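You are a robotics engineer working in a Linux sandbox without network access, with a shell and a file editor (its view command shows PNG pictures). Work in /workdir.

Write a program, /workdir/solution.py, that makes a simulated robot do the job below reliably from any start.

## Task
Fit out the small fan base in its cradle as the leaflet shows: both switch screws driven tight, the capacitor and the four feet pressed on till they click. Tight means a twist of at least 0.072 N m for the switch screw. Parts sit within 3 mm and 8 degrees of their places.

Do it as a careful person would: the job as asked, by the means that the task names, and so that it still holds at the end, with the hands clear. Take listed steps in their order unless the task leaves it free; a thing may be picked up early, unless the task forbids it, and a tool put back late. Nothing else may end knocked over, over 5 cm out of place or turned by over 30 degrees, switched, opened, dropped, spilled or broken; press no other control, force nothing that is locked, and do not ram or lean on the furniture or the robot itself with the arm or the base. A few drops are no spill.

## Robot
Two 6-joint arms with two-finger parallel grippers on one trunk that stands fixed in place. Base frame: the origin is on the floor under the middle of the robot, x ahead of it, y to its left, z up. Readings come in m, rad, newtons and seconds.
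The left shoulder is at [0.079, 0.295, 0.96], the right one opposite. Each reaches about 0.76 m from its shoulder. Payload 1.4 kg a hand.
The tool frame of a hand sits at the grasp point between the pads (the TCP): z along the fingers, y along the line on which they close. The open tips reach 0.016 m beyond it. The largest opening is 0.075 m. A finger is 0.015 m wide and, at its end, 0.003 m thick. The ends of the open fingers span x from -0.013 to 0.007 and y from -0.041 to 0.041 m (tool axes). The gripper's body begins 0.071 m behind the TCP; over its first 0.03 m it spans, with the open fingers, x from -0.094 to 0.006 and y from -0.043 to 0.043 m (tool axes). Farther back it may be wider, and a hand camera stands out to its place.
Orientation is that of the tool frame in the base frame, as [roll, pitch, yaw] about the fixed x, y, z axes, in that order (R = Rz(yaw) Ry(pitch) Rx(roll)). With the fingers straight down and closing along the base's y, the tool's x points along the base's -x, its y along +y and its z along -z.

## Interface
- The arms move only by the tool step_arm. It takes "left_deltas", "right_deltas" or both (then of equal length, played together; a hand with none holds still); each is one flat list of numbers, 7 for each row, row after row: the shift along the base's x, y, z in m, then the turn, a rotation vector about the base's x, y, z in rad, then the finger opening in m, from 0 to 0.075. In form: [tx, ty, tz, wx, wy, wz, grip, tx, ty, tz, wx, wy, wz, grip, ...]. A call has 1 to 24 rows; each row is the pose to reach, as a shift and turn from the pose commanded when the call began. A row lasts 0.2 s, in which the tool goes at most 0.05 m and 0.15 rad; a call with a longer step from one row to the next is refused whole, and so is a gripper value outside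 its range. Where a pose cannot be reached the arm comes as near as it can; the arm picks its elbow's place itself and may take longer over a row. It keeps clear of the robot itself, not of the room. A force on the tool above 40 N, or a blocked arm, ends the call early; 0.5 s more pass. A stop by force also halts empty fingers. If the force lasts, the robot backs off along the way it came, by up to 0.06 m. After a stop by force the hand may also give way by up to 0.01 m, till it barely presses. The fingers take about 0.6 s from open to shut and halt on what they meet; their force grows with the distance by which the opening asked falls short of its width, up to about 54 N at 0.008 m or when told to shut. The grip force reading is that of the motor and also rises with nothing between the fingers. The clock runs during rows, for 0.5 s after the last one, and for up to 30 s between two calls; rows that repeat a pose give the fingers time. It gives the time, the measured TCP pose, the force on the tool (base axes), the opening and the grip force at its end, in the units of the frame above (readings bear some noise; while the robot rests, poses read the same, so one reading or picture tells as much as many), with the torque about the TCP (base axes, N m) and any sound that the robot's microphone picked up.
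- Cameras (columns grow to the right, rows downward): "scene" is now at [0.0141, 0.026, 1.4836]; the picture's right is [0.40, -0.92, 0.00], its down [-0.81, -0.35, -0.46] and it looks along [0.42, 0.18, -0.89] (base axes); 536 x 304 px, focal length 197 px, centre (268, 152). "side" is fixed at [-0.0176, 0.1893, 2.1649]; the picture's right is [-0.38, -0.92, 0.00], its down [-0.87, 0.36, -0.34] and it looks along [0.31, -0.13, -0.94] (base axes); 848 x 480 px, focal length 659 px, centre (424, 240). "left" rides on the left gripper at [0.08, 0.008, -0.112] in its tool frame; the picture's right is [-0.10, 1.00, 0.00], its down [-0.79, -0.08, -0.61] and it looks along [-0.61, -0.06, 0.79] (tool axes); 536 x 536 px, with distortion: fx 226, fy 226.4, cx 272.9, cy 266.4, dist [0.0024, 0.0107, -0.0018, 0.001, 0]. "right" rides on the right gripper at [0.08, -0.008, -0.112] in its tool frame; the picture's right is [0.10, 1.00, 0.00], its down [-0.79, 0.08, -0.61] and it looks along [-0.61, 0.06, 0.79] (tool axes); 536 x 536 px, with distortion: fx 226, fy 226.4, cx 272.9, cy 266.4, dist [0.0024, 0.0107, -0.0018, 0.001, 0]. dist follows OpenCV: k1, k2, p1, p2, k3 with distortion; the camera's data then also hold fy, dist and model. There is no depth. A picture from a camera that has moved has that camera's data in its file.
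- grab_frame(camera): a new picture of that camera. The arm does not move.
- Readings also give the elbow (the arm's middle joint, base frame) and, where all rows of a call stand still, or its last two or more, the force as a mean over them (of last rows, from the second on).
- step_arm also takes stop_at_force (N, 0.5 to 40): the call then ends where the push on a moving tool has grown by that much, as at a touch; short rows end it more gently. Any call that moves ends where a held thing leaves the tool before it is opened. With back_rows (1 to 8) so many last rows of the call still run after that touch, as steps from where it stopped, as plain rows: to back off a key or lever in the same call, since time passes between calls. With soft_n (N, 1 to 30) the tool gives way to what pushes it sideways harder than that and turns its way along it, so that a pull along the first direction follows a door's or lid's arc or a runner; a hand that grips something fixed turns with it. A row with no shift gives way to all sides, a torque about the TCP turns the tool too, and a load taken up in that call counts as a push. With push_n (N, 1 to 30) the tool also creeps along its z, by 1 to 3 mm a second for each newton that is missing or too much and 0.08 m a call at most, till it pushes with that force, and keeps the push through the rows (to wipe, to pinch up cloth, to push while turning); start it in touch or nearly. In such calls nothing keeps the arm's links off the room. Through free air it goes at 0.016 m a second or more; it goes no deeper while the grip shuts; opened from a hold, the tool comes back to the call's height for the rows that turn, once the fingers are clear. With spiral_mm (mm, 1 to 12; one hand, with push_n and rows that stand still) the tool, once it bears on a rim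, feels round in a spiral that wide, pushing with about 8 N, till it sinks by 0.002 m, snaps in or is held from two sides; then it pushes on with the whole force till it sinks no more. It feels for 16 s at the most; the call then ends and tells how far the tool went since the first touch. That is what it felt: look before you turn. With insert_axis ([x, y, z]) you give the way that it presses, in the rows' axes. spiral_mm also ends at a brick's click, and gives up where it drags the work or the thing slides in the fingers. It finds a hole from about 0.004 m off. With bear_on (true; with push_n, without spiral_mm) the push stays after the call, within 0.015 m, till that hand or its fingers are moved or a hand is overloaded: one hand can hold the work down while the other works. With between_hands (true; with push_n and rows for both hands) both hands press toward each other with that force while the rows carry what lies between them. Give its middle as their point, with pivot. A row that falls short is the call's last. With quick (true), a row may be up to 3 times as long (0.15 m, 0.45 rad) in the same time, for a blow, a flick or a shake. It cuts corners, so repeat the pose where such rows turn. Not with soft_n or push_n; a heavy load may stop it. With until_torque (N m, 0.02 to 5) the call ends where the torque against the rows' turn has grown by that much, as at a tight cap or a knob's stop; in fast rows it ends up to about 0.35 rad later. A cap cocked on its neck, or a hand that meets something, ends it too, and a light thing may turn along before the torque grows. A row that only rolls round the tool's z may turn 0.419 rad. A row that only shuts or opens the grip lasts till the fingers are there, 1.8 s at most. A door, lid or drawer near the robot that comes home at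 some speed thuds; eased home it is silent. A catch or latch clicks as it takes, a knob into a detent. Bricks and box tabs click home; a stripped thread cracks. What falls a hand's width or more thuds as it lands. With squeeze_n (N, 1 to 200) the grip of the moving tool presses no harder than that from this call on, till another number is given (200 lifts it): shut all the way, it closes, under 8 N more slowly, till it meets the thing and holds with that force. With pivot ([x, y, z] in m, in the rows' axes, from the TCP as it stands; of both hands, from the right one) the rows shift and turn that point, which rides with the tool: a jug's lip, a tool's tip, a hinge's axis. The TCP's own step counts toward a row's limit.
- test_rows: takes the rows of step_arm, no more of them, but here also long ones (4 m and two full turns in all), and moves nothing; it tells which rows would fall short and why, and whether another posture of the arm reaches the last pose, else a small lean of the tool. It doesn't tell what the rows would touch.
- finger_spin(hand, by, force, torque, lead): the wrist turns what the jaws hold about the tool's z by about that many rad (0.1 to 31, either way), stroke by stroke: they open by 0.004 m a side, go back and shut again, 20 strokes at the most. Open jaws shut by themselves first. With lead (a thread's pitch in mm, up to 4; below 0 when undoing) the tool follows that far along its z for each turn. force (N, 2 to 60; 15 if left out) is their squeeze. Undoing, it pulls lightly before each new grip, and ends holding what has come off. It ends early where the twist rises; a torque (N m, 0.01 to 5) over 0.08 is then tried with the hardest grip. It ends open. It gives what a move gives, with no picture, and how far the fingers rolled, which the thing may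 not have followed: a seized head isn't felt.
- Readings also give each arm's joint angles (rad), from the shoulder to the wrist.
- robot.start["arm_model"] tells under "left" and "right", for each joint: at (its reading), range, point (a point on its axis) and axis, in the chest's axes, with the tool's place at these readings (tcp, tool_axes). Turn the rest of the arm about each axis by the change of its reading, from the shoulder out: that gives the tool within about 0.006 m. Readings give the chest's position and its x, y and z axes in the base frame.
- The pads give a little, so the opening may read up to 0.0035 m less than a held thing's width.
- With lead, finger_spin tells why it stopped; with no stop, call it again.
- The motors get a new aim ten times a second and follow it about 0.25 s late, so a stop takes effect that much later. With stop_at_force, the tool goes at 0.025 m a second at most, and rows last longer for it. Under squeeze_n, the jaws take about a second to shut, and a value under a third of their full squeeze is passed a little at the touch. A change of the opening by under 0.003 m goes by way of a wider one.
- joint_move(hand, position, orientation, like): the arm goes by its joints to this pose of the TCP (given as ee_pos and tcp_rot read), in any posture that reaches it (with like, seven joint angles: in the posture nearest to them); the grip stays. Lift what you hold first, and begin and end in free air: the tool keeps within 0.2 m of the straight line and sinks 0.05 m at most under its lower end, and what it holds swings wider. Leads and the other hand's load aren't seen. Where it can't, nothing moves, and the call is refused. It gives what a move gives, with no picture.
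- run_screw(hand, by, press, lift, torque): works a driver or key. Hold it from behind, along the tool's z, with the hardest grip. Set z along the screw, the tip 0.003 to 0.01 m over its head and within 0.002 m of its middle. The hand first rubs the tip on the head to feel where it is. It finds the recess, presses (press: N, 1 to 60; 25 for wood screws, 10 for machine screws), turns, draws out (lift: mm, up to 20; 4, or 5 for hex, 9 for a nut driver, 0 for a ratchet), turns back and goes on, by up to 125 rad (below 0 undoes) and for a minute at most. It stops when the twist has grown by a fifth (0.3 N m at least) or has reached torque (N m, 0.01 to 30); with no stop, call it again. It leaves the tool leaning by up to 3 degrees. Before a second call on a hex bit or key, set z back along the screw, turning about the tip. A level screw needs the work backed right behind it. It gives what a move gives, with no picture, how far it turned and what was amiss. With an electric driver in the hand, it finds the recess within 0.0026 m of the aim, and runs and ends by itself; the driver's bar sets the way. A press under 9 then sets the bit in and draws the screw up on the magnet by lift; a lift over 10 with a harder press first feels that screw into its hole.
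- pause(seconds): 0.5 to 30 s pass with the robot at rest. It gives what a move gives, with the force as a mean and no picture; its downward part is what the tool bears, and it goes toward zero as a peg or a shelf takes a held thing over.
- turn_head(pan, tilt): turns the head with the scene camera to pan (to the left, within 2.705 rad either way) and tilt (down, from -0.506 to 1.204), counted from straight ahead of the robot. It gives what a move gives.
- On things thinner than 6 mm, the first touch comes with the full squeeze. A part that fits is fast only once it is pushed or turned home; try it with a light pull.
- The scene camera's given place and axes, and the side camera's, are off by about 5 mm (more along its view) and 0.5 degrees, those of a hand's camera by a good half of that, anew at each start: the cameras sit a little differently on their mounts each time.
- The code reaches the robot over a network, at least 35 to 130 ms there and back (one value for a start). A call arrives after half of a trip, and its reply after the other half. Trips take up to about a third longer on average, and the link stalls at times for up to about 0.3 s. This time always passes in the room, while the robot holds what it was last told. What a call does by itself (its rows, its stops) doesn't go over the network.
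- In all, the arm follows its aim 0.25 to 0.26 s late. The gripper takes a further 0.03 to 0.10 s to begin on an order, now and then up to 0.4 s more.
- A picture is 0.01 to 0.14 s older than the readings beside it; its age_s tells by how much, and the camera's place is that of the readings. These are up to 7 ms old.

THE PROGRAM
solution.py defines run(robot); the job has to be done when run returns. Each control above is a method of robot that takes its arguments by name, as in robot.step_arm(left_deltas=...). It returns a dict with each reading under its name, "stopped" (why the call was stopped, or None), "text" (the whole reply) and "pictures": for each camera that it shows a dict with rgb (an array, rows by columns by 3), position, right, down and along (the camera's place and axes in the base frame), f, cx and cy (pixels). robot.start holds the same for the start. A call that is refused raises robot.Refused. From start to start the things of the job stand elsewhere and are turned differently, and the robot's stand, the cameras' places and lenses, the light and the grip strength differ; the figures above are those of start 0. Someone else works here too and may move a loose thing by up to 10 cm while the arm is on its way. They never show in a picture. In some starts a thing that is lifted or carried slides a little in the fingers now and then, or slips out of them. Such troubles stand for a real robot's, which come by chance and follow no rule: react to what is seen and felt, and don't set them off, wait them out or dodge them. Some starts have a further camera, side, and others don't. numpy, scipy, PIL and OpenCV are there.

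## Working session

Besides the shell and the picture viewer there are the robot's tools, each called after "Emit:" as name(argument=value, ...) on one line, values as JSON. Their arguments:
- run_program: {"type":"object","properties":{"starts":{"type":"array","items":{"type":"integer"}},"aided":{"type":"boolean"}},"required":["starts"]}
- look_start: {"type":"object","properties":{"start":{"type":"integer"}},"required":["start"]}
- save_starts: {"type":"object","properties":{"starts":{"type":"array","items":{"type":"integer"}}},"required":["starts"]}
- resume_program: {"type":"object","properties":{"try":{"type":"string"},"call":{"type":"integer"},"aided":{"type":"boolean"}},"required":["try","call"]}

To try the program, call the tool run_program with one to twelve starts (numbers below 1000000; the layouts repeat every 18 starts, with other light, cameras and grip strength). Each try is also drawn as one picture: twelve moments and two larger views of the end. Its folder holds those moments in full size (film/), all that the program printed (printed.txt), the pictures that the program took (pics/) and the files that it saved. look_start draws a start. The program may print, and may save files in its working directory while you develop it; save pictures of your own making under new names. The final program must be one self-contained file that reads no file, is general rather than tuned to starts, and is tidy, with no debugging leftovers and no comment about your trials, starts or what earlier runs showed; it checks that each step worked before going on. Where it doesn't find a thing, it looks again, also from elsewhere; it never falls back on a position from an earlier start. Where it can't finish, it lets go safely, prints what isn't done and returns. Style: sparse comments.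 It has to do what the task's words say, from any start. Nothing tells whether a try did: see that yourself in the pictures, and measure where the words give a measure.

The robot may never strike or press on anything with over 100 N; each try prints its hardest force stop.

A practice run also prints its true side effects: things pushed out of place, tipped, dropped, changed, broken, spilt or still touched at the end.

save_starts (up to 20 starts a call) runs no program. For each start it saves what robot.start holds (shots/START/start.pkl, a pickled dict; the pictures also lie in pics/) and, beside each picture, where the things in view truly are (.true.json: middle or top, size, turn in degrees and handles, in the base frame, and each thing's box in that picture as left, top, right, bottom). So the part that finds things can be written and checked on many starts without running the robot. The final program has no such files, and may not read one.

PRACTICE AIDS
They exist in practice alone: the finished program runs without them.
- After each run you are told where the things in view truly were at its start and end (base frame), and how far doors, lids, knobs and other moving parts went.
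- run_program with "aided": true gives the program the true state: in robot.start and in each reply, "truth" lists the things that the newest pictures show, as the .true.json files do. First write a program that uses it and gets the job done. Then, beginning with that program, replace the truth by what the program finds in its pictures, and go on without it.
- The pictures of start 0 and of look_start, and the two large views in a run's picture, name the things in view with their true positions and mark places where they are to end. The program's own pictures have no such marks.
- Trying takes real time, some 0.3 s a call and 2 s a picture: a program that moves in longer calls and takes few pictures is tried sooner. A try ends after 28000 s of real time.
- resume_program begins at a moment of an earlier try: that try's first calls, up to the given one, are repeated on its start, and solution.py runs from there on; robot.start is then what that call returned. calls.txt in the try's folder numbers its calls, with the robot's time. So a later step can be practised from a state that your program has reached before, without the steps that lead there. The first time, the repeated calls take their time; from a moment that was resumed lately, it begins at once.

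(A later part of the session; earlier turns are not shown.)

```bash
cd /workdir && cat src/plan.py src/handle.py
```

```text
# ---------------------------------------------------------------- choosing grips

def grip_costs(bench, arm, thing, T, slack, grips=None, least=0.001):
    """For each grip of the thing at the pose T the least cost of having the hand there, and the tool's pose for it."""
    G, width = grips or thing.kind.grips[:2]
    tools = T @ thing.kind.turns[:, None] @ G
    cost = np.full(tools.shape[:2], np.inf)
    ok = (abs(tools[..., 2, 1]) < (0.7 if grips else 0.125)) & (tools[..., 2, 2] < 0.05)
    room, elbow = np.zeros((2,) + ok.shape)
    q, room[ok] = arm.reach(tools[ok])
    elbow[ok] = q[:, 2]
    for w in np.unique(width):
        some = (room > 0.01) & (width == w)
        if some.any():
            hand = tools[some]
            clear = bench.room(arm, hand, hand_balls(round((w + slack) / MM), arm.side), but=thing, alone=True)
            eye = hand[:, :3, :3] @ unit(arm.lens[:3, 3])
            awkward = (np.arccos(-hand[:, 2, 2].clip(-1, 1)) / 0.9) ** 2 + 30 * hand[:, 2, 1] ** 2 + 7 * np.maximum(0, 1.05 - elbow[some]) ** 2
            cramped = 1.5 * np.maximum(0, 1 - room[some] / 0.2) ** 2 + 1.5 * np.maximum(0, 1 - clear / 0.004) ** 2 + 4 * (clear < 0.001)
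            blind = 1 - eye[:, 2] + 15 * np.maximum(0, eye[:, 2] - thing.kind.steepest)
            cost[some] = np.where(clear < least, np.inf, awkward + cramped + blind)
    for who, R in thing.misses if T is thing.T else []:
        cost += 4 * (who == arm.name) * np.exp((np.sum(tools[..., :3, :3] * R, (-1, -2)) - 3) / 0.2)
    best = cost.argmin(0)
    return cost.min(0), tools[best, np.arange(len(G))]


def seat_costs(bench, arm, thing, seat, grips=None, least=-0.001):
    """As grip_costs for the part in its seat; where the fingers have no room there, they may let go a little above it."""
    best = None
    for drop in np.linspace(0, seat.drop, 4 if seat.drop else 1):
        cost, tools = grip_costs(bench, arm, thing, shifted(bench.base @ seat.T, EZ * drop), 0.005, grips, least)
        cost = cost + drop * 120
        if best is None:
            best = [cost, tools, np.zeros(len(cost))]
        else:
            better = cost < best[0]
            best[0][better], best[1][better], best[2][better] = cost[better], tools[better], drop
    return best


def spare_spots(bench, thing):
    """Free places on the bench within easy reach of the left arm, of the right arm and of both."""
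    grid = apply(bench.base, [(x, y, 0.004) for x in np.arange(bench.front, 0.1, 0.01) for y in np.arange(-0.42, 0.3, 0.01)])
    ball = np.zeros((1, 4))
    saved, bench.ceiling = bench.ceiling, 0
    free = np.minimum(bench.room(None, [pose(None, p) for p in grid], ball, but=thing, alone=True), bench.clutter.bare(grid) + 0.005) - thing.shape.ball[3]
    bench.ceiling = saved
    cramped = 3 * np.maximum(0, 0.03 - free) + 10 * (free < 0.008)
    away = [np.linalg.norm(grid[:, :2] - arm.root[:2], axis=1) for arm in bench.arms]
    scores = [abs(away[0] - 0.38), abs(away[1] - 0.38), np.maximum(*away)]
    return [grid[k] for k in {(score + cramped).argmin() for score in scores} if free[k] > 0.008]


class Move:
    """One arm takes the thing by a grip and brings the tool to a pose; the thing lies in the rest, or is in its seat if that is None."""

    def __init__(self, cost, arm, G, width, take, put=None, rest=None, drop=0.0):
        self.cost, self.arm, self.G, self.width, self.take, self.put, self.rest, self.drop = cost, arm, G, width, take, put, rest, drop
        self.slack, self.room, self.rough = 0.009, 0.001, False


def next_move(bench, thing, seat, relays=True):
    """The first move of the cheapest way to the seat, which may lead over up to three spare places."""
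    G, width, own = thing.kind.grips
    here = [grip_costs(bench, arm, thing, thing.T, 0.009) for arm in bench.arms]
    there = [seat_costs(bench, arm, thing, seat) for arm in bench.arms]
    start, goal = np.array([h[0] for h in here]) + own, np.array([t[0] for t in there])
    a, g = np.unravel_index((start + goal).argmin(), start.shape)
    best = Move((start + goal)[a, g], bench.arms[a], G[g], width[g], here[a][1][g], there[a][1][g], None, there[a][2][g])
    if relays and best.cost > 6 and np.isfinite(start).any():
        stops = []
        for spot in spare_spots(bench, thing):
            for index, rest in enumerate(thing.kind.rests[:None if thing.rest else 1]):
                period = 2 * math.pi / (len(thing.kind.turns) if abs(rest[2, 2]) > 0.99 else 1)
                for yaw in np.arange(0, period - 1e-6, math.pi / 6):
                    both = [grip_costs(bench, arm, thing, flat(spot[0], spot[1], TABLE, yaw) @ rest, 0.009) for arm in bench.arms]
                    stops.append((np.array([b[0] for b in both]), [b[1] for b in both], index))
        costs = np.array([s[0].ravel() for s in stops]).reshape(len(stops), start.size)
        fare = np.tile(own, 2) + 1.5
        onward = (costs + goal.ravel() + fare).min(1)
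        links = np.array([(costs + row + fare).min(1) for row in costs]).reshape(len(stops), len(stops))
        for _ in range(2 if stops else 0):
            onward = np.minimum(onward, (links + onward).min(1))
        total = costs + start.ravel() + onward[:, None]
        if stops and total.min() < best.cost:
            k, a, g = np.unravel_index(total.argmin(), (len(stops),) + start.shape)
            best = Move(total.min(), bench.arms[a], G[g], width[g], here[a][1][g], stops[k][1][a][g], stops[k][2])
    return best if np.isfinite(best.cost) else None


def surface(shape, step):
    pts = []
    for face in (f for faces in shape.faces for f in faces):
        n = int(np.linalg.norm(face - face[0], axis=1).max() / step) + 2
        u, v = np.indices((n, n)).reshape(2, -1, 1) / (n - 1)
        pts += [face[0] + u * (a - face[0] + v * (b - a)) for a, b in zip(face[1:], face[2:])]
    pts = np.vstack(pts)
    return pts[np.unique(np.round(pts / step), axis=0, return_index=True)[1]]


def pinch(bench, arm, thing):
    """The best way to nip a thing that no proper grip can get at, found by sampling round the best so far."""
    size, rng = thing.shape.ball[3], bench.rng
    pts = apply(thing.T, surface(thing.shape, size / 10))
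    top = np.r_[thing.at[:2], pts[:, 2].max() - 0.003]
    heading = math.atan2(*(top - arm.root)[1::-1])

    def poses(x):
        tools = np.tile(np.eye(4), (len(x), 1, 1))
        tools[:, :3, :3] = Rotation.from_euler('ZYX', x[:, :3] + (heading, 0, 0)).as_matrix() @ DOWN
        tools[:, :3, 3] = top + x[:, 3:] * size - tools[:, :3, 2] * 0.012
        return tools

    def rate(x):
        tools = poses(x)
        q, spare = arm.reach(tools)
        merit, width, clear = np.minimum(0, spare - 0.02) * 100 - 50, np.zeros(len(x)), np.zeros(len(x))
        for k in np.nonzero(spare > 0)[0]:
            p = apply(inv(tools[k]), pts) / MM
            inside = pad_overlap(p[:, ::2])
            if (inside > 0).sum() > 3:
                ends, near = np.sort(p[inside > 0, 1])[[0, 1, 2, -3, -2, -1]], p[inside > -3, 1]
                tools[k], width[k] = tools[k] @ pose(None, EY * (near.max() + near.min()) / 2 * MM), np.ptp(near) * MM
                bite = min(inside[s * (p[:, 1] - ends.mean()) > 0.36 * np.ptp(p[inside > -6, 1])].max(initial=-3) for s in (1, -1))
                axes = abs(tools[k][:3, 1] @ thing.T[:3, :3])
                askew = math.acos(min(1, max(math.hypot(*axes[:2]), axes[2]) if thing.kind.round else axes.max()))
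                merit[k] = min(bite, 4) - 3 * max(0, 2.5 - bite) - (askew / 0.4) ** 2 - 20 * max(0, askew - 0.55) - 4 * max(0, 0.65 - q[k, 2])
        gaps = np.ceil(width / 0.002) * 2 + 4
        for gap in np.unique(gaps[width > 0]):
            some = (gaps == gap) & (width > 0)
            clear[some] = bench.room(arm, tools[some], hand_balls(int(gap), arm.side), but=thing, alone=True) / MM
        merit += np.minimum(clear, 2) + 0.3 * np.minimum(clear, 6) + np.minimum(0, arm.reach(tools)[1] - 0.02) * 100
        for who, R in thing.misses:
            merit -= 2 * (who == arm.name) * np.exp((np.sum(tools[:, :3, :3] * R, (1, 2)) - 3) / 0.1)
        return merit, tools, width, clear * MM

    x = rng.uniform(-1, 1, (40000, 6)) * (3.1, 1.2, 0.7, 0.4, 0.4, 0.1)
    x = x[arm.reach(poses(x))[1] > 0][:400]
    if not len(x):
        return None
    merit = rate(x)[0]
    for spread in np.geomspace(0.25, 0.02, 12):
        keep = np.argsort(-merit)[:max(5, int(spread * 160))]
        new = x[rng.choice(keep, 300)] + rng.normal(0, spread, (300, 6)) * (1, 0.6, 1, 1, 1, 0.6)
        x, merit = np.vstack([x[keep], new]), np.r_[merit[keep], rate(new)[0]]
    merit, tool, width, clear = (r[0] for r in rate(x[[merit.argmax()]]))
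    move = Move(10 - merit, arm, inv(thing.T) @ tool, width, tool)
    move.slack, move.room, move.rough = 0.006, min(clear, 0.001) - 0.001, True
    return move if merit > -12 else None


def any_move(bench, thing):
    """A move that only gets the thing into a hand, to be laid down somewhere handier."""
    G, width, own = thing.kind.grips
    moves = []
    for arm in bench.arms:
        cost, tools = grip_costs(bench, arm, thing, thing.T, 0.009)
        g = (cost + own).argmin()
        moves.append(Move(cost[g] + own[g], arm, G[g], width[g], tools[g]))
    if min(move.cost for move in moves) > 9:
        moves += [move for move in (pinch(bench, arm, thing) for arm in bench.arms) if move]
    best = min(moves, key=lambda move: move.cost)
    if not np.isfinite(best.cost):
        raise Trouble('the %s is out of reach' % thing.name)
    return best


def choose(bench, seat):
    """Which loose part goes to the seat, and its first move; parts of a kind are shared out among their seats."""
    for arm in bench.arms:
        arm.fix = np.eye(4)
    seats = [seat] + [s for s in SEATS if s.name == seat.name and s is not seat and not s.done]
    loose = [t for t in bench.things if t.name == seat.name and not t.fitted]
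    if len(loose) < len(seats):
        raise Trouble('a %s is not to be found' % seat.name)
    order = (0,)
    if len(loose) > 1:
        here = [[grip_costs(bench, arm, t, t.T, 0.009)[0] for arm in bench.arms] for t in loose]
        there = [[seat_costs(bench, arm, loose[0], s)[0] for arm in bench.arms] for s in seats]
        costs = [[min(15, (np.array(h) + t + loose[0].kind.grips[2]).min()) for t in there] for h in here]
        order = min(itertools.permutations(range(len(loose))), key=lambda p: sum(costs[i][k] for k, i in enumerate(p)) + 0.01 * costs[p[0]][0])
    thing = loose[order[0]]
    move = next_move(bench, thing, seat)
    if move is None or len(thing.misses) > 1 and move.cost > 12:
        if not any(np.isfinite(seat_costs(bench, arm, thing, seat)[0]).any() for arm in bench.arms):
            raise Trouble('no hand can get at the seat of the ' + seat.name)
        move = any_move(bench, thing)
    return thing, move


class Seat:
    """A part's place in the base. depth: how far it goes down after it first meets something. drop: how high it may be let go.
    near: the height under which it is surely in."""

    def __init__(self, name, x, y, z, depth, near, drop=0.0, clicks=False, fine=0.75, push=1.0):
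        self.name, self.T, self.done = name, flat(x * MM, y * MM, z * MM), False
        self.depth, self.near, self.drop, self.clicks, self.fine, self.push = depth * MM, near * MM, drop * MM, clicks, fine, push


SEATS = ([Seat(colour + ' key', -34, y, FLOOR - 12.5, 12.5, 2.5, 4) for colour, y in (('red', 33), ('white', 11), ('yellow', -11), ('blue', -33))]
         + [Seat('switch', -34, 0, BOSS, 8.6, 2)] + [Seat('screw', -34, y, BOSS - 4.3, 7.3, 2, fine=0.6, push=0.6) for y in (61, -61)]
         + [Seat('capacitor', 18, -47, FLOOR, 9, 5, clicks=True), Seat('terminal', 6, 8, FLOOR, 10, 2.5, 3), Seat('weight', 18, 55, FLOOR, 13, 2.5, 3),
            Seat('grommet', 73.65, 0, 62.4, 17.6, 2.5, 10), Seat('plate', 0, 0, POST, 3.2, 1.2)]
         + [Seat('foot', x, y, RIM - 11.5, 11.5, 5.5, clicks=True, fine=0.6) for x, y in POSTS])


# ---------------------------------------------------------------- taking, carrying and fitting

def nearest_turn(kind, T, like):
    """Of the poses that look the same as T the one nearest to another."""
    if kind.round:
        x = T[:3, :3].T @ like[:3, 0]
        return T @ flat(0, 0, 0, math.atan2(x[1], x[0]))
    return max((T @ turn for turn in kind.turns), key=lambda S: np.trace(S[:3, :3].T @ like[:3, :3]))


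def best_fit(view, shape, starts, stiff, prior, reaches=(4, 3, 2, 1.5, 1.5)):
    return max((fit_edges(shape, T, [view], stiff, reaches, prior) for T in starts), key=lambda fit: fit.score)


def unhide(view, T):
    view.hiders = [h for h in view.hiders if h[1] is not T]


def shows(view, shape, T):
    """The share of the shape's edges that the picture could show."""
    return len(view.visible(shape, T)) / max(1, len(shape.seen(apply(inv(T), view.T[:3, 3]))))


def presence(bench, view, thing, T):
    """The share of the thing's outline in the picture that is filled with its colour."""
    sort_colours(bench, view)
    mask = paint(view, np.zeros(view.odd.shape, np.uint8), thing.shape, T)
    y, x = np.nonzero(cv2.erode(mask, np.ones((3, 3))))
    pts = view.on_level(np.c_[x, y], apply(T, thing.kind.middle)[2]) if len(x) else np.zeros((0, 3))
    ok = ~view.hidden(pts[::3])
    return np.mean((view.odd & np.isin(view.colour, FAMILY[thing.kind.colour]))[y, x][::3][ok]) if ok.sum() > 3 else 0.0


def confirm(bench, view, thing):
    """Correct the thing's pose by a close picture. False: it is not there. None: its place does not show."""
    unhide(view, thing.T)
    if shows(view, thing.shape, thing.T) < (0.25 if thing.name == 'plate' else 0.5):
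        return None
    starts = [shifted(thing.T, np.r_[d, 0] * 0.0035) for d in ((0, 0), *COMPASS[::2])]
    fit = best_fit(view, thing.shape, starts, lying(thing.kind, thing.T, 0.003, 0.1), thing.T, (5, 4, 3, 2, 1.5, 1.5))
    filled = presence(bench, view, thing, fit.T)
    say('confirm', thing.name, 'share %.2f presence %.2f base %.2f' % (fit.share, filled, view.share), (fit.T - thing.T)[:3, 3] * 1e3, pic=(view, thing.shape, fit.T))
    if fit.share > 0.6 and filled > 0.2 or fit.share > 0.35 and filled > 0.55:
        thing.T = fit.T
        return True
    return False


def leeway(R, shift, turn):
    """Weights for Arm.settle: what the tool may be off by along and about these axes (mm, mrad)."""
    return block_diag(R.T, R.T) / (np.r_[np.ones(3) * shift, np.ones(3) * turn] * 1e-3)[:, None]


def upright_axes(tool):
    """Axes with z up and y along the line on which the fingers close."""
    return flat(0, 0, 0, math.atan2(-tool[0, 1], tool[1, 1]))[:3, :3]


def finger_room(bench, arm, tools, gap, but):
    return bench.room(arm, tools, hand_balls(round(gap / MM), arm.side), but=but, alone=True)


def way_out(bench, arm, tool, balls, but=None):
    """The direction, in the plane of the pads, in which the hand best backs off from the pose."""
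    def merit(d):
        tools = np.array([shifted(tool, d * s) for s in (0.006, 0.012, 0.02, 0.03, 0.045, 0.06)])
< truncated lines 276-364 >
...hifts, turns):
    """How firmly the pads fix the held thing's pose, for fit_edges: the ways it may shift and how far it may turn, in the tool's axes."""
    loose = block_diag(np.eye(3) * 0.0003 ** 2 + sum(np.outer(s, s) for s in shifts), np.diag(np.square(turns)))
    A = adjoint(pose(None, (0, 0, -0.01)) @ thing.held)
    stiff = A.T @ np.linalg.inv(loose) @ A
    stiff[5, 5] += 1e6 * thing.kind.round
    return stiff


def gauge(view):
    """See how the hand holds what it has taken. Along the line of sight, the grip itself tells more than the picture."""
    thing, P = view.arm.load, view.load
    unhide(view, P)
    across = unit(np.cross(EY, thing.held[:3, 3] - view.arm.lens[:3, 3]))
    starts = [view.tool @ shifted(thing.held, across * s * MM) for s in (0, -2, 2, -4, 4)]
    stiff = in_hand(thing, (across * 0.0015, EY * 0.0005), (0.02, 0.008 + 0.3 * thing.shape.ball[3] * (not thing.kind.round), 0.02 + 0.2 * thing.kind.round))
    fit = best_fit(view, thing.shape, starts, stiff, P)
    say('gauge', 'share %.2f n %d base %.2f' % (fit.share, fit.count, view.share), untwist(inv(view.tool) @ fit.T @ inv(thing.held)) * 1e3, pic=(view, thing.shape, fit.T))
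    if fit.share > 0.45:
        thing.held = inv(view.tool) @ fit.T


def gauge_pinched(view):
    """A nipped thing has either stayed as it lay or turned to lie flat between the pads."""
    thing, pivot = view.arm.load, pose(None, (0, 0, 0.012))
    unhide(view, view.load)
    y = thing.held[1, :3]
    axis = thing.held[:3, :3] @ unit(y * ((1, 1, 0) if thing.kind.round and abs(y[2]) < 0.7 else abs(y) == abs(y).max()))
    turn = unit(np.cross(axis, EY)) * math.acos(min(1, axis[1]))
    starts = [pivot @ pose(rot(turn * s)) @ inv(pivot) @ thing.held for s in (1, 0.5, 0)]
    stiff = in_hand(thing, np.eye(3) * 0.0015, (0.08, 0.08, 0.08))
    fit = max((fit_edges(thing.shape, view.tool @ T, [view], stiff, (5, 4, 3, 2, 1.5, 1.5)) for T in starts), key=lambda fit: fit.score)
    say('gauge pinched', 'share %.2f n %d' % (fit.share, fit.count), 'turn', turn * 1e3, untwist(inv(view.tool) @ fit.T @ inv(thing.held)) * 1e3, pic=(view, thing.shape, fit.T))
    thing.held = inv(view.tool) @ fit.T if fit.share > 0.45 else starts[0]


def watch_load(view):
    """Follow the load if it has clearly slid or swung in the pads."""
    thing, P = view.arm.load, view.load
    unhide(view, P)
    still = fit_edges(thing.shape, P, [view], [1e-4] * 3 + [2e-3] * 3, (1.5, 1.5))
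    if still.count > 40 and still.share < 0.7:
        down, pivot = -unit(view.tool[2, :3] * (1, 0, 1)), pose(None, (0, 0, 0.01))
        starts = [shifted(thing.held, down * s * MM) for s in (0, -3, 3, -6, 6)]
        starts += [pivot @ pose(rot(EY * a * min(0.15, 0.004 / thing.shape.ball[3]))) @ inv(pivot) @ thing.held for a in (-1, 1, -2, 2)]
        stiff = in_hand(thing, (down * 0.0025, EX * 0.0008, EZ * 0.0008), (0.02, 0.08, 0.02))
        fit = best_fit(view, thing.shape, [view.tool @ T for T in starts], stiff, P)
        if fit.share > max(0.75, still.share + 0.3):
            say('SLID', 'share %.2f was %.2f n %d' % (fit.share, still.share, fit.count), untwist(inv(view.tool) @ fit.T @ inv(thing.held)) * 1e3, pic=(view, thing.shape, fit.T))
            thing.held = inv(view.tool) @ fit.T
    return view


def release(bench, arm):
    thing = arm.load
    arm.shake([arm.q], [0.6] * 2)
    thing.T, thing.held, arm.load = arm.tool() @ thing.held, None, None
    slack = next((s for s in (0.016, 0.012, 0.008) if finger_room(bench, arm, arm.tool(), thing.width + s, thing)[0] > 0.0015), 0.005)
    arm.fingers(thing.width + slack)
    back_off(bench, arm, thing)


def set_down(bench, arm, goal, rest):
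    thing = arm.load

    def tool(height=0.0):
        return shifted(goal, EZ * height) @ inv(thing.held)

    bench.go(arm, arm.solve(tool(0.025))[0])
    arm.follow([arm.solve(tool(0.006))[0]], pace=0.3)
    watch_load(bench.look(arm))
    arm.settle(lambda: tool(0.004), leeway(np.eye(3), (4, 4, 2), (20, 20, 60)), tries=6)
    for _ in range(3):
        before = arm.tool()[2, 3]
        arm.dip(0.005)
        if before - arm.tool()[2, 3] < 0.002 and before < tool(0.005)[2, 3]:
            break
    off = (arm.tool() - tool())[:3, 3]
    release(bench, arm)
    thing.T, thing.rest = shifted(goal, off * (1, 1, 0)), rest
    say('set down', off * 1e3, thing.at, tru(thing.name.split()[-1], thing.at))


def aim(arm, goal, tip, hover, shift, lean, spin, tries):
    """Hold the tool so that lowering it by the shoulder brings it to the goal; tip is the point that counts."""
    lever = arm.tool()[:3, :3] @ tip
    moved = np.block([[np.eye(3), np.cross(lever, np.eye(3))], [np.zeros((3, 3)), np.eye(3)]])
    arc = moved @ arm.chain.jacobian(arm.q)[:, 1]
    along = np.eye(6) - np.outer(arc / arc[2] * (1, 1, 0, 1, 1, 1), np.eye(6)[2])
    return arm.settle(goal, leeway(np.eye(3), (shift, shift, 2), (lean, lean, spin)) @ along @ moved, np.eye(6)[2] * hover / 0.002, tries)


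class Fitting:
    """Brings the thing that an arm holds into its seat, which it may be let go above by drop."""

    def __init__(self, bench, arm, seat, goal, drop):
        self.bench, self.arm, self.thing, self.seat, self.goal, self.drop = bench, arm, arm.load, seat, goal, drop
        self.aside, self.touches = np.zeros(3), 0

    def tool(self, height):
        return shifted(self.goal, EZ * height + self.aside) @ inv(self.thing.held)

    def at(self, height):
        return self.arm.solve(self.tool(height))[0]

    @property
    def error(self):
        return (self.arm.tool() @ self.thing.held - self.goal)[:3, 3]

    @property
    def tip(self):
        return self.thing.held[:3, 3]

    def see(self, tag=None):
        self.view = watch_load(self.bench.look(self.arm))
        if tag:
            say(tag, untwist(inv(self.goal) @ self.arm.tool() @ self.thing.held)[3:] * 1e3, 'xyz', self.error * 1e3, 'base %.2f' % self.view.share,
                tru_in(self.bench, self.thing, self.goal), pic=(self.view, self.thing.shape, self.arm.tool() @ self.thing.held) if tag == ' stuck' else None)
        return self.error[2]

    def watched(self, height):
        self.see()
        return self.tool(height)

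    def learn(self):
        """The camera tells little about the distance to the thing; the height at which it bears beside its seat does."""
        ray = unit(self.tip - self.arm.lens[:3, 3])
        loose = np.outer(ray, ray) * (4 if self.thing.kind.round else 2) / (1 + 4 * self.touches) + np.diag([0.1, 0, 0.1])
        up = self.arm.tool()[2, :3]
        self.thing.held = shifted(self.thing.held, loose @ up / (up @ loose @ up + 0.3) * np.clip(self.seat.depth - self.error[2], -0.005, 0.005))
        self.touches += 1

    def lift(self):
        self.arm.follow([self.at(h) for h in np.linspace(self.error[2], self.seat.depth + 0.005, 3)[1:]], pace=0.3)

    def feel(self):
        """Set a stem down beside its hole on purpose, to learn where its end is."""
        arm, seat, side = self.arm, self.seat, upright_axes(self.tool(0))[:, 1] * 0.004
        self.aside = max((side, -side), key=lambda d: self.bench.room(arm, shifted(self.tool(seat.depth), d), arm.balls()[:-len(self.thing.shape.skin)], alone=True)[0])
        aim(arm, lambda: self.watched(seat.depth), self.tip, 0.004, 1.0, 30, 90, 5)
        height = self.error[2]
        for depth in (height - seat.depth + 0.001, 0.003, 0.003):
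            arm.dip(depth)
            before, height = height, self.see(' feel')
            if before - height < 0.0008:
                self.touches = 0
                self.learn()
                break
        self.lift()
        self.aside = np.zeros(3)

    def enter(self):
        arm, seat, size = self.arm, self.seat, self.thing.shape.ball[3]
        n = len(arm.dbg)
        off = aim(arm, lambda: self.watched(seat.depth), self.tip, 0.0035, seat.fine, min(30, 1.2 / size), 90 if self.thing.kind.round else min(25, 0.6 / size), 8)
        say(' aim %.1f n %d q2 %.2f' % (off, len(arm.dbg) - n, arm.q[2]), self.error * 1e3, 'aside', self.aside[:2] * 1e3)
        if off > 3:
            return False
        low = max(seat.depth - 0.006, self.drop - 0.001, -0.002)
        arm.dip(self.error[2] - low)
        height = self.see(' dip')
        if height > seat.depth + 0.002:
            arm.dip(height - low, 1.5, self.tip)
            height = self.see(' dip again')
        level = height
        for turn, force in enumerate(np.array([2.5, 4, 6]) * seat.push):
            if height < self.drop + seat.near or turn and height > seat.depth - 0.002:
                break
            arm.shake([arm.q, self.at(max(self.drop - 0.001, height - 0.005))], [0.9] * 4, -EZ * force, self.tip)
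            height = self.see(' shaken')
        if height < self.drop + seat.near:
            return True
        self.see(' stuck')
        if abs(height - level) < 0.0015 and level > seat.depth - (0.0015 if self.touches else 0.003):
            self.learn()
        return False

    def press(self):
        before = self.arm.clicks
        for force in (6, 10, 14, 18, 22):
            self.arm.dip(0.001, force, self.tip)
            say(' push', force, self.error * 1e3, self.arm.clicks - before)
            if self.arm.clicks > before:
                return True
        self.see(' no click')
        return False

    def come_over(self):
        arm, seat = self.arm, self.seat
        heights = seat.depth + np.array([0.02, 0.03, 0.045, 0.06])
        high = next((h for h in heights if self.bench.room(arm, self.tool(h), alone=True)[0] > 0.012), heights[-1])
        self.bench.go(arm, self.bench.raised(arm, self.at(seat.depth), high - seat.depth))
        self.see()
        if self.bench.room(arm, self.tool(seat.depth + 0.008), alone=True)[0] < 0.006:
            arm.settle(lambda: self.watched(high), leeway(np.eye(3), (1.5, 1.5, 6), 30), tries=4)
        arm.follow([self.at(h) for h in np.linspace(high, seat.depth + 0.006, 4)[1:]], pace=0.3)

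    def run(self):
        arm, seat, clicks = self.arm, self.seat, self.arm.clicks
        for attempt in range(12):
            if attempt == 5:
                back_off(self.bench, arm)
                self.bench.go(arm, self.thing.gauged_at)
                gauge(self.bench.look(arm))
            if attempt in (0, 5):
                self.aside = np.zeros(3)
                self.come_over()
                if self.thing.kind.round:
                    self.feel()
            if self.enter() and (not seat.clicks or arm.clicks > clicks or self.press()):
                say('IN', self.thing.name, 'attempt', attempt)
                return True
            self.lift()
            self.aside = np.r_[COMPASS[attempt * 7 % 16], 0] * 0.0005 * math.sqrt(attempt if attempt < 5 else attempt - 4)
        back_off(self.bench, arm)
        return False


def lift_in_seat(view, thing, T):
    """How high the thing stands over its seat by the picture; None if it does not show there."""
    unhide(view, thing.T)
    stiff = np.diag(1 / np.square([0.0006, 0.0006, 0.004, 0.04, 0.04, 0.001 if thing.kind.round else 0.03]))
    fit = best_fit(view, thing.shape, [shifted(T, EZ * h * MM) for h in (0, 3, 6, 9, 12)], stiff, T)
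    say('check', thing.name, 'share %.2f n %d base %.2f' % (fit.share, fit.count, view.share), untwist(inv(T) @ fit.T) * 1e3, tru_in(None, thing, T), pic=(view, thing.shape, fit.T))
    return (fit.T - T)[2, 3] if fit.share > 0.4 else None


def insert(bench, arm, seat):
    thing = arm.load
    cost, tools, drop = seat_costs(bench, arm, thing, seat, (inv(thing.held)[None], np.array([thing.width])), -0.003)
    if not np.isfinite(cost[0]):
        say('held badly')
        return False
    goal = shifted(tools[0] @ thing.held, -EZ * drop[0])
    if not Fitting(bench, arm, seat, goal, drop[0]).run():
        return False
    release(bench, arm)
    thing.T, thing.fitted = goal, True
    lift_in_seat(bench.look(arm), thing, goal)
    return True


def put_aside(bench, arm):
    """Lay the load down wherever the hand can."""
    thing, best = arm.load, (np.inf,)
    grips = inv(thing.held)[None], np.array([thing.width])
    for spot in spare_spots(bench, thing):
        for index, rest in enumerate(thing.kind.rests):
            for yaw in np.arange(0, 2 * math.pi, math.pi / 6):
                cost, tools = grip_costs(bench, arm, thing, flat(spot[0], spot[1], TABLE, yaw) @ rest, 0.009, grips, -0.001)
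                best = min(best, (cost[0] + 3 * (index > 0), tools[0], index), key=lambda b: b[0])
    if not np.isfinite(best[0]):
        raise Trouble('no place to lay down the ' + thing.name)
    set_down(bench, arm, best[1] @ thing.held, best[2])


def carry_out(bench, thing, move, seat=None):
    """Make the move and cope with what goes amiss. True if the thing has been taken."""
    arm = move.arm
    say('move', thing.name, arm.name, 'cost %.1f' % move.cost, 'tilt %.0f' % math.degrees(math.acos(-move.take[2, 2])), move.rest, move.drop, 'rough' * move.rough)
    bench.park(bench.other(arm))
    try:
        if not take(bench, move, thing):
            return False
        if move.put is not None and move.rest is None:
            seat.done = insert(bench, arm, seat)
        elif move.put is not None and arm.reach(move.put @ inv(move.G) @ inv(thing.held))[1] > 0:
            set_down(bench, arm, move.put @ inv(move.G), move.rest)
    except Blocked:
        say('BLOCKED')
        arm.anchor()
        if arm.load is None:
            return False
    except Dropped:
        return look_for_dropped(bench, arm)
    if arm.load:
        try:
            put_aside(bench, arm)
        except Dropped:
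            return look_for_dropped(bench, arm)
        if move.rough:
            recover(bench, thing, thing.at)
    return True


def look_for_dropped(bench, arm):
    say('DROPPED')
    thing, near = arm.load, arm.tool()[:3, 3]
    thing.held = arm.load = None
    arm.anchor()
    back_off(bench, arm)
    recover(bench, thing, near)
    return True


def fit_part(bench, seat):
    for _ in range(12):
        carry_out(bench, *choose(bench, seat), seat)
        if seat.done:
            return
    raise Trouble('the %s does not go in' % seat.name)


def bring_feet_round(bench):
    """Fetch the feet that the hands could no longer get at once the plate is on."""
    ghosts = [Thing(seat.name, bench.base @ seat.T, 0) for seat in SEATS if seat.name in ('plate', 'foot')]
    for foot in [t for t in bench.things if t.name == 'foot']:
        for _ in range(4):
            for arm in bench.arms:
                arm.fix = np.eye(4)
            bench.things += ghosts
            cost = min(grip_costs(bench, arm, foot, foot.T, 0.009)[0].min() for arm in bench.arms)
            del bench.things[-len(ghosts):]
            move = any_move(bench, foot) if cost > 6 else None
            if move is None or move.cost > cost - 1.5 or carry_out(bench, foot, move):
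                break
```

```bash
cd /workdir && sed -n 60,165p src/handle.py
```

```text
def finger_room(bench, arm, tools, gap, but):
    return bench.room(arm, tools, hand_balls(round(gap / MM), arm.side), but=but, alone=True)


def way_out(bench, arm, tool, balls, but=None):
    """The direction, in the plane of the pads, in which the hand best backs off from the pose."""
    def merit(d):
        tools = np.array([shifted(tool, d * s) for s in (0.006, 0.012, 0.02, 0.03, 0.045, 0.06)])
        room = np.minimum(0.012, bench.room(arm, tools, balls, but=but, alone=True))
        return room.mean() + room.min() + 0.003 * d[2] - 0.001 * d @ tool[:3, 2] - 0.02 * np.mean(arm.reach(tools)[1] < 0)

    ways = [tool[:3, :3] @ (math.sin(a), 0, -math.cos(a)) for a in np.radians(np.arange(-90, 91, 10))]
    return max((d for d in ways if d[2] > 0.6), key=merit)


def back_off(bench, arm, but=None, least=0.03):
    """Leave a tight place, until there is room to travel."""
    tool = arm.tool()
    back = way_out(bench, arm, tool, arm.balls(), but)
    path = []
    for s in (0.005, 0.013, 0.02, 0.03, 0.045, 0.06, 0.08):
        q, room = arm.solve(shifted(tool, back * s))
        path.append(q if room > 0 else bench.raised(arm, arm.q, s))
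        if s >= least and bench.room(arm, arm.tool(path[-1]), alone=True)[0] > 0.015:
            break
    arm.follow(path, pace=0.5)


def take(bench, move, thing):
    """True if the hand has the thing; if not, the thing's place is known anew."""
    arm, first = move.arm, thing.T
    grip = inv(thing.T) @ move.take
    slack = next((s for s in (0.024, 0.02, 0.016, 0.012) if finger_room(bench, arm, move.take, move.width + s, thing)[0] > 0.004), move.slack)
    gap = move.width + slack
    back = way_out(bench, arm, move.take, hand_balls(round(gap / MM), arm.side), thing)
    above = max(0.006, (apply(thing.T, thing.shape.hull)[:, 2].max() + 0.004 - apply(move.take, (0, 0, 0.016))[2]) / back[2])

    def at(distance):
        return shifted(thing.T @ grip, back * distance)

    def room(*distances):
        return finger_room(bench, arm, [at(s) for s in distances], gap, thing).min()

    def watched(distance):
        view = bench.look(arm)
        unhide(view, thing.T)
        fit = fit_edges(thing.shape, thing.T, [view], lying(thing.kind, first, 0.003, 0.1), (4, 3, 2, 1.5, 1.5), first)
        if fit.share > 0.5 and fit.count > 12 and shows(view, thing.shape, thing.T) > 0.25:
            thing.T = fit.T
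        watched.dbg = (view, thing.shape, thing.T), fit.share, view.share
        return at(distance)

    stops = [0, above, above + 0.018]
    while room(stops[-1]) < 0.012 and len(stops) < 7 and arm.reach(at(stops[-1] + 0.015))[1] > 0:
        stops.append(stops[-1] + 0.015)
    thing.misses.append((arm.name, move.take[:3, :3]))
    if not bench.travel(arm, arm.solve(at(stops[-1]))[0], gap):
        return False
    there = confirm(bench, bench.look(arm), thing)
    if there is None:
        view = bench.look_at(arm, thing.at, 0.15 + thing.shape.ball[3], thing=thing)
        there = view is not None and confirm(bench, view, thing)
        if there is not False:
            bench.go(arm, arm.solve(at(stops[-1]))[0])
            bench.look(arm)
    if there is False:
        recover(bench, thing, thing.at)
        return False
    if arm.reach(at(0))[1] < 0 or room(0) < move.room - 0.002:
        say('grip no longer fits')
        thing.misses.pop()
        return False
    axes, n = upright_axes(move.take), len(arm.dbg)
    for near, far in reversed(list(zip(stops, stops[1:]))):
        tight = min(room(near, (near + far) / 2) + 0.002, 1 if near else slack / 2) / MM
        if tight < 7:
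            arm.settle(lambda: watched(far), leeway(axes, (max(1.2, tight / 2.5), max(1.0, tight / 3.5), 4), 30), tries=6)
        arm.follow([arm.solve(at(s))[0] for s in ((near + far) / 2, near + 0.001)], pace=0.3)
    off = arm.settle(lambda: watched(0), leeway(axes, np.array([1.3, 1.0, 1]) * thing.kind.ease, (35, 70, 40)), tries=10)
    slip = untwist(inv(at(0)) @ arm.tool())
    if off < 2.5:
        arm.fingers(0)
    say('take', thing.name, arm.name, 'q2 %.2f slack %.0f room %.0f off %.1f n %d' % (arm.q[2], slack * 1e3, tight, off, len(arm.dbg) - n), slip * 1e3,
        'gap %.1f of %.1f' % (arm.gap * 1e3, move.width * 1e3), 'share %.2f base %.2f' % watched.dbg[1:], pic=watched.dbg[0])
    if not (0.003 if move.rough else move.width - 0.005) < arm.gap < move.width + 0.002:
        arm.fingers(gap)
        arm.follow([arm.solve(at(s))[0] for s in stops[1:]], pace=0.4)
        return False
    thing.held, thing.T, thing.width, arm.load = inv(move.G @ twist(slip * (1, 0, 1, 0, 1, 0))), None, min(move.width, arm.gap + 0.003), thing
    thing.misses = []
    back_off(bench, arm)
    thing.gauged_at = arm.q
    (gauge_pinched if move.rough else gauge)(bench.look(arm))
    return True


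def in_hand(thing, shifts, turns):
    """How firmly the pads fix the held thing's pose, for fit_edges: the ways it may shift and how far it may turn, in the tool's axes."""
    loose = block_diag(np.eye(3) * 0.0003 ** 2 + sum(np.outer(s, s) for s in shifts), np.diag(np.square(turns)))
    A = adjoint(pose(None, (0, 0, -0.01)) @ thing.held)
    stiff = A.T @ np.linalg.inv(loose) @ A
    stiff[5, 5] += 1e6 * thing.kind.round
    return stiff
```

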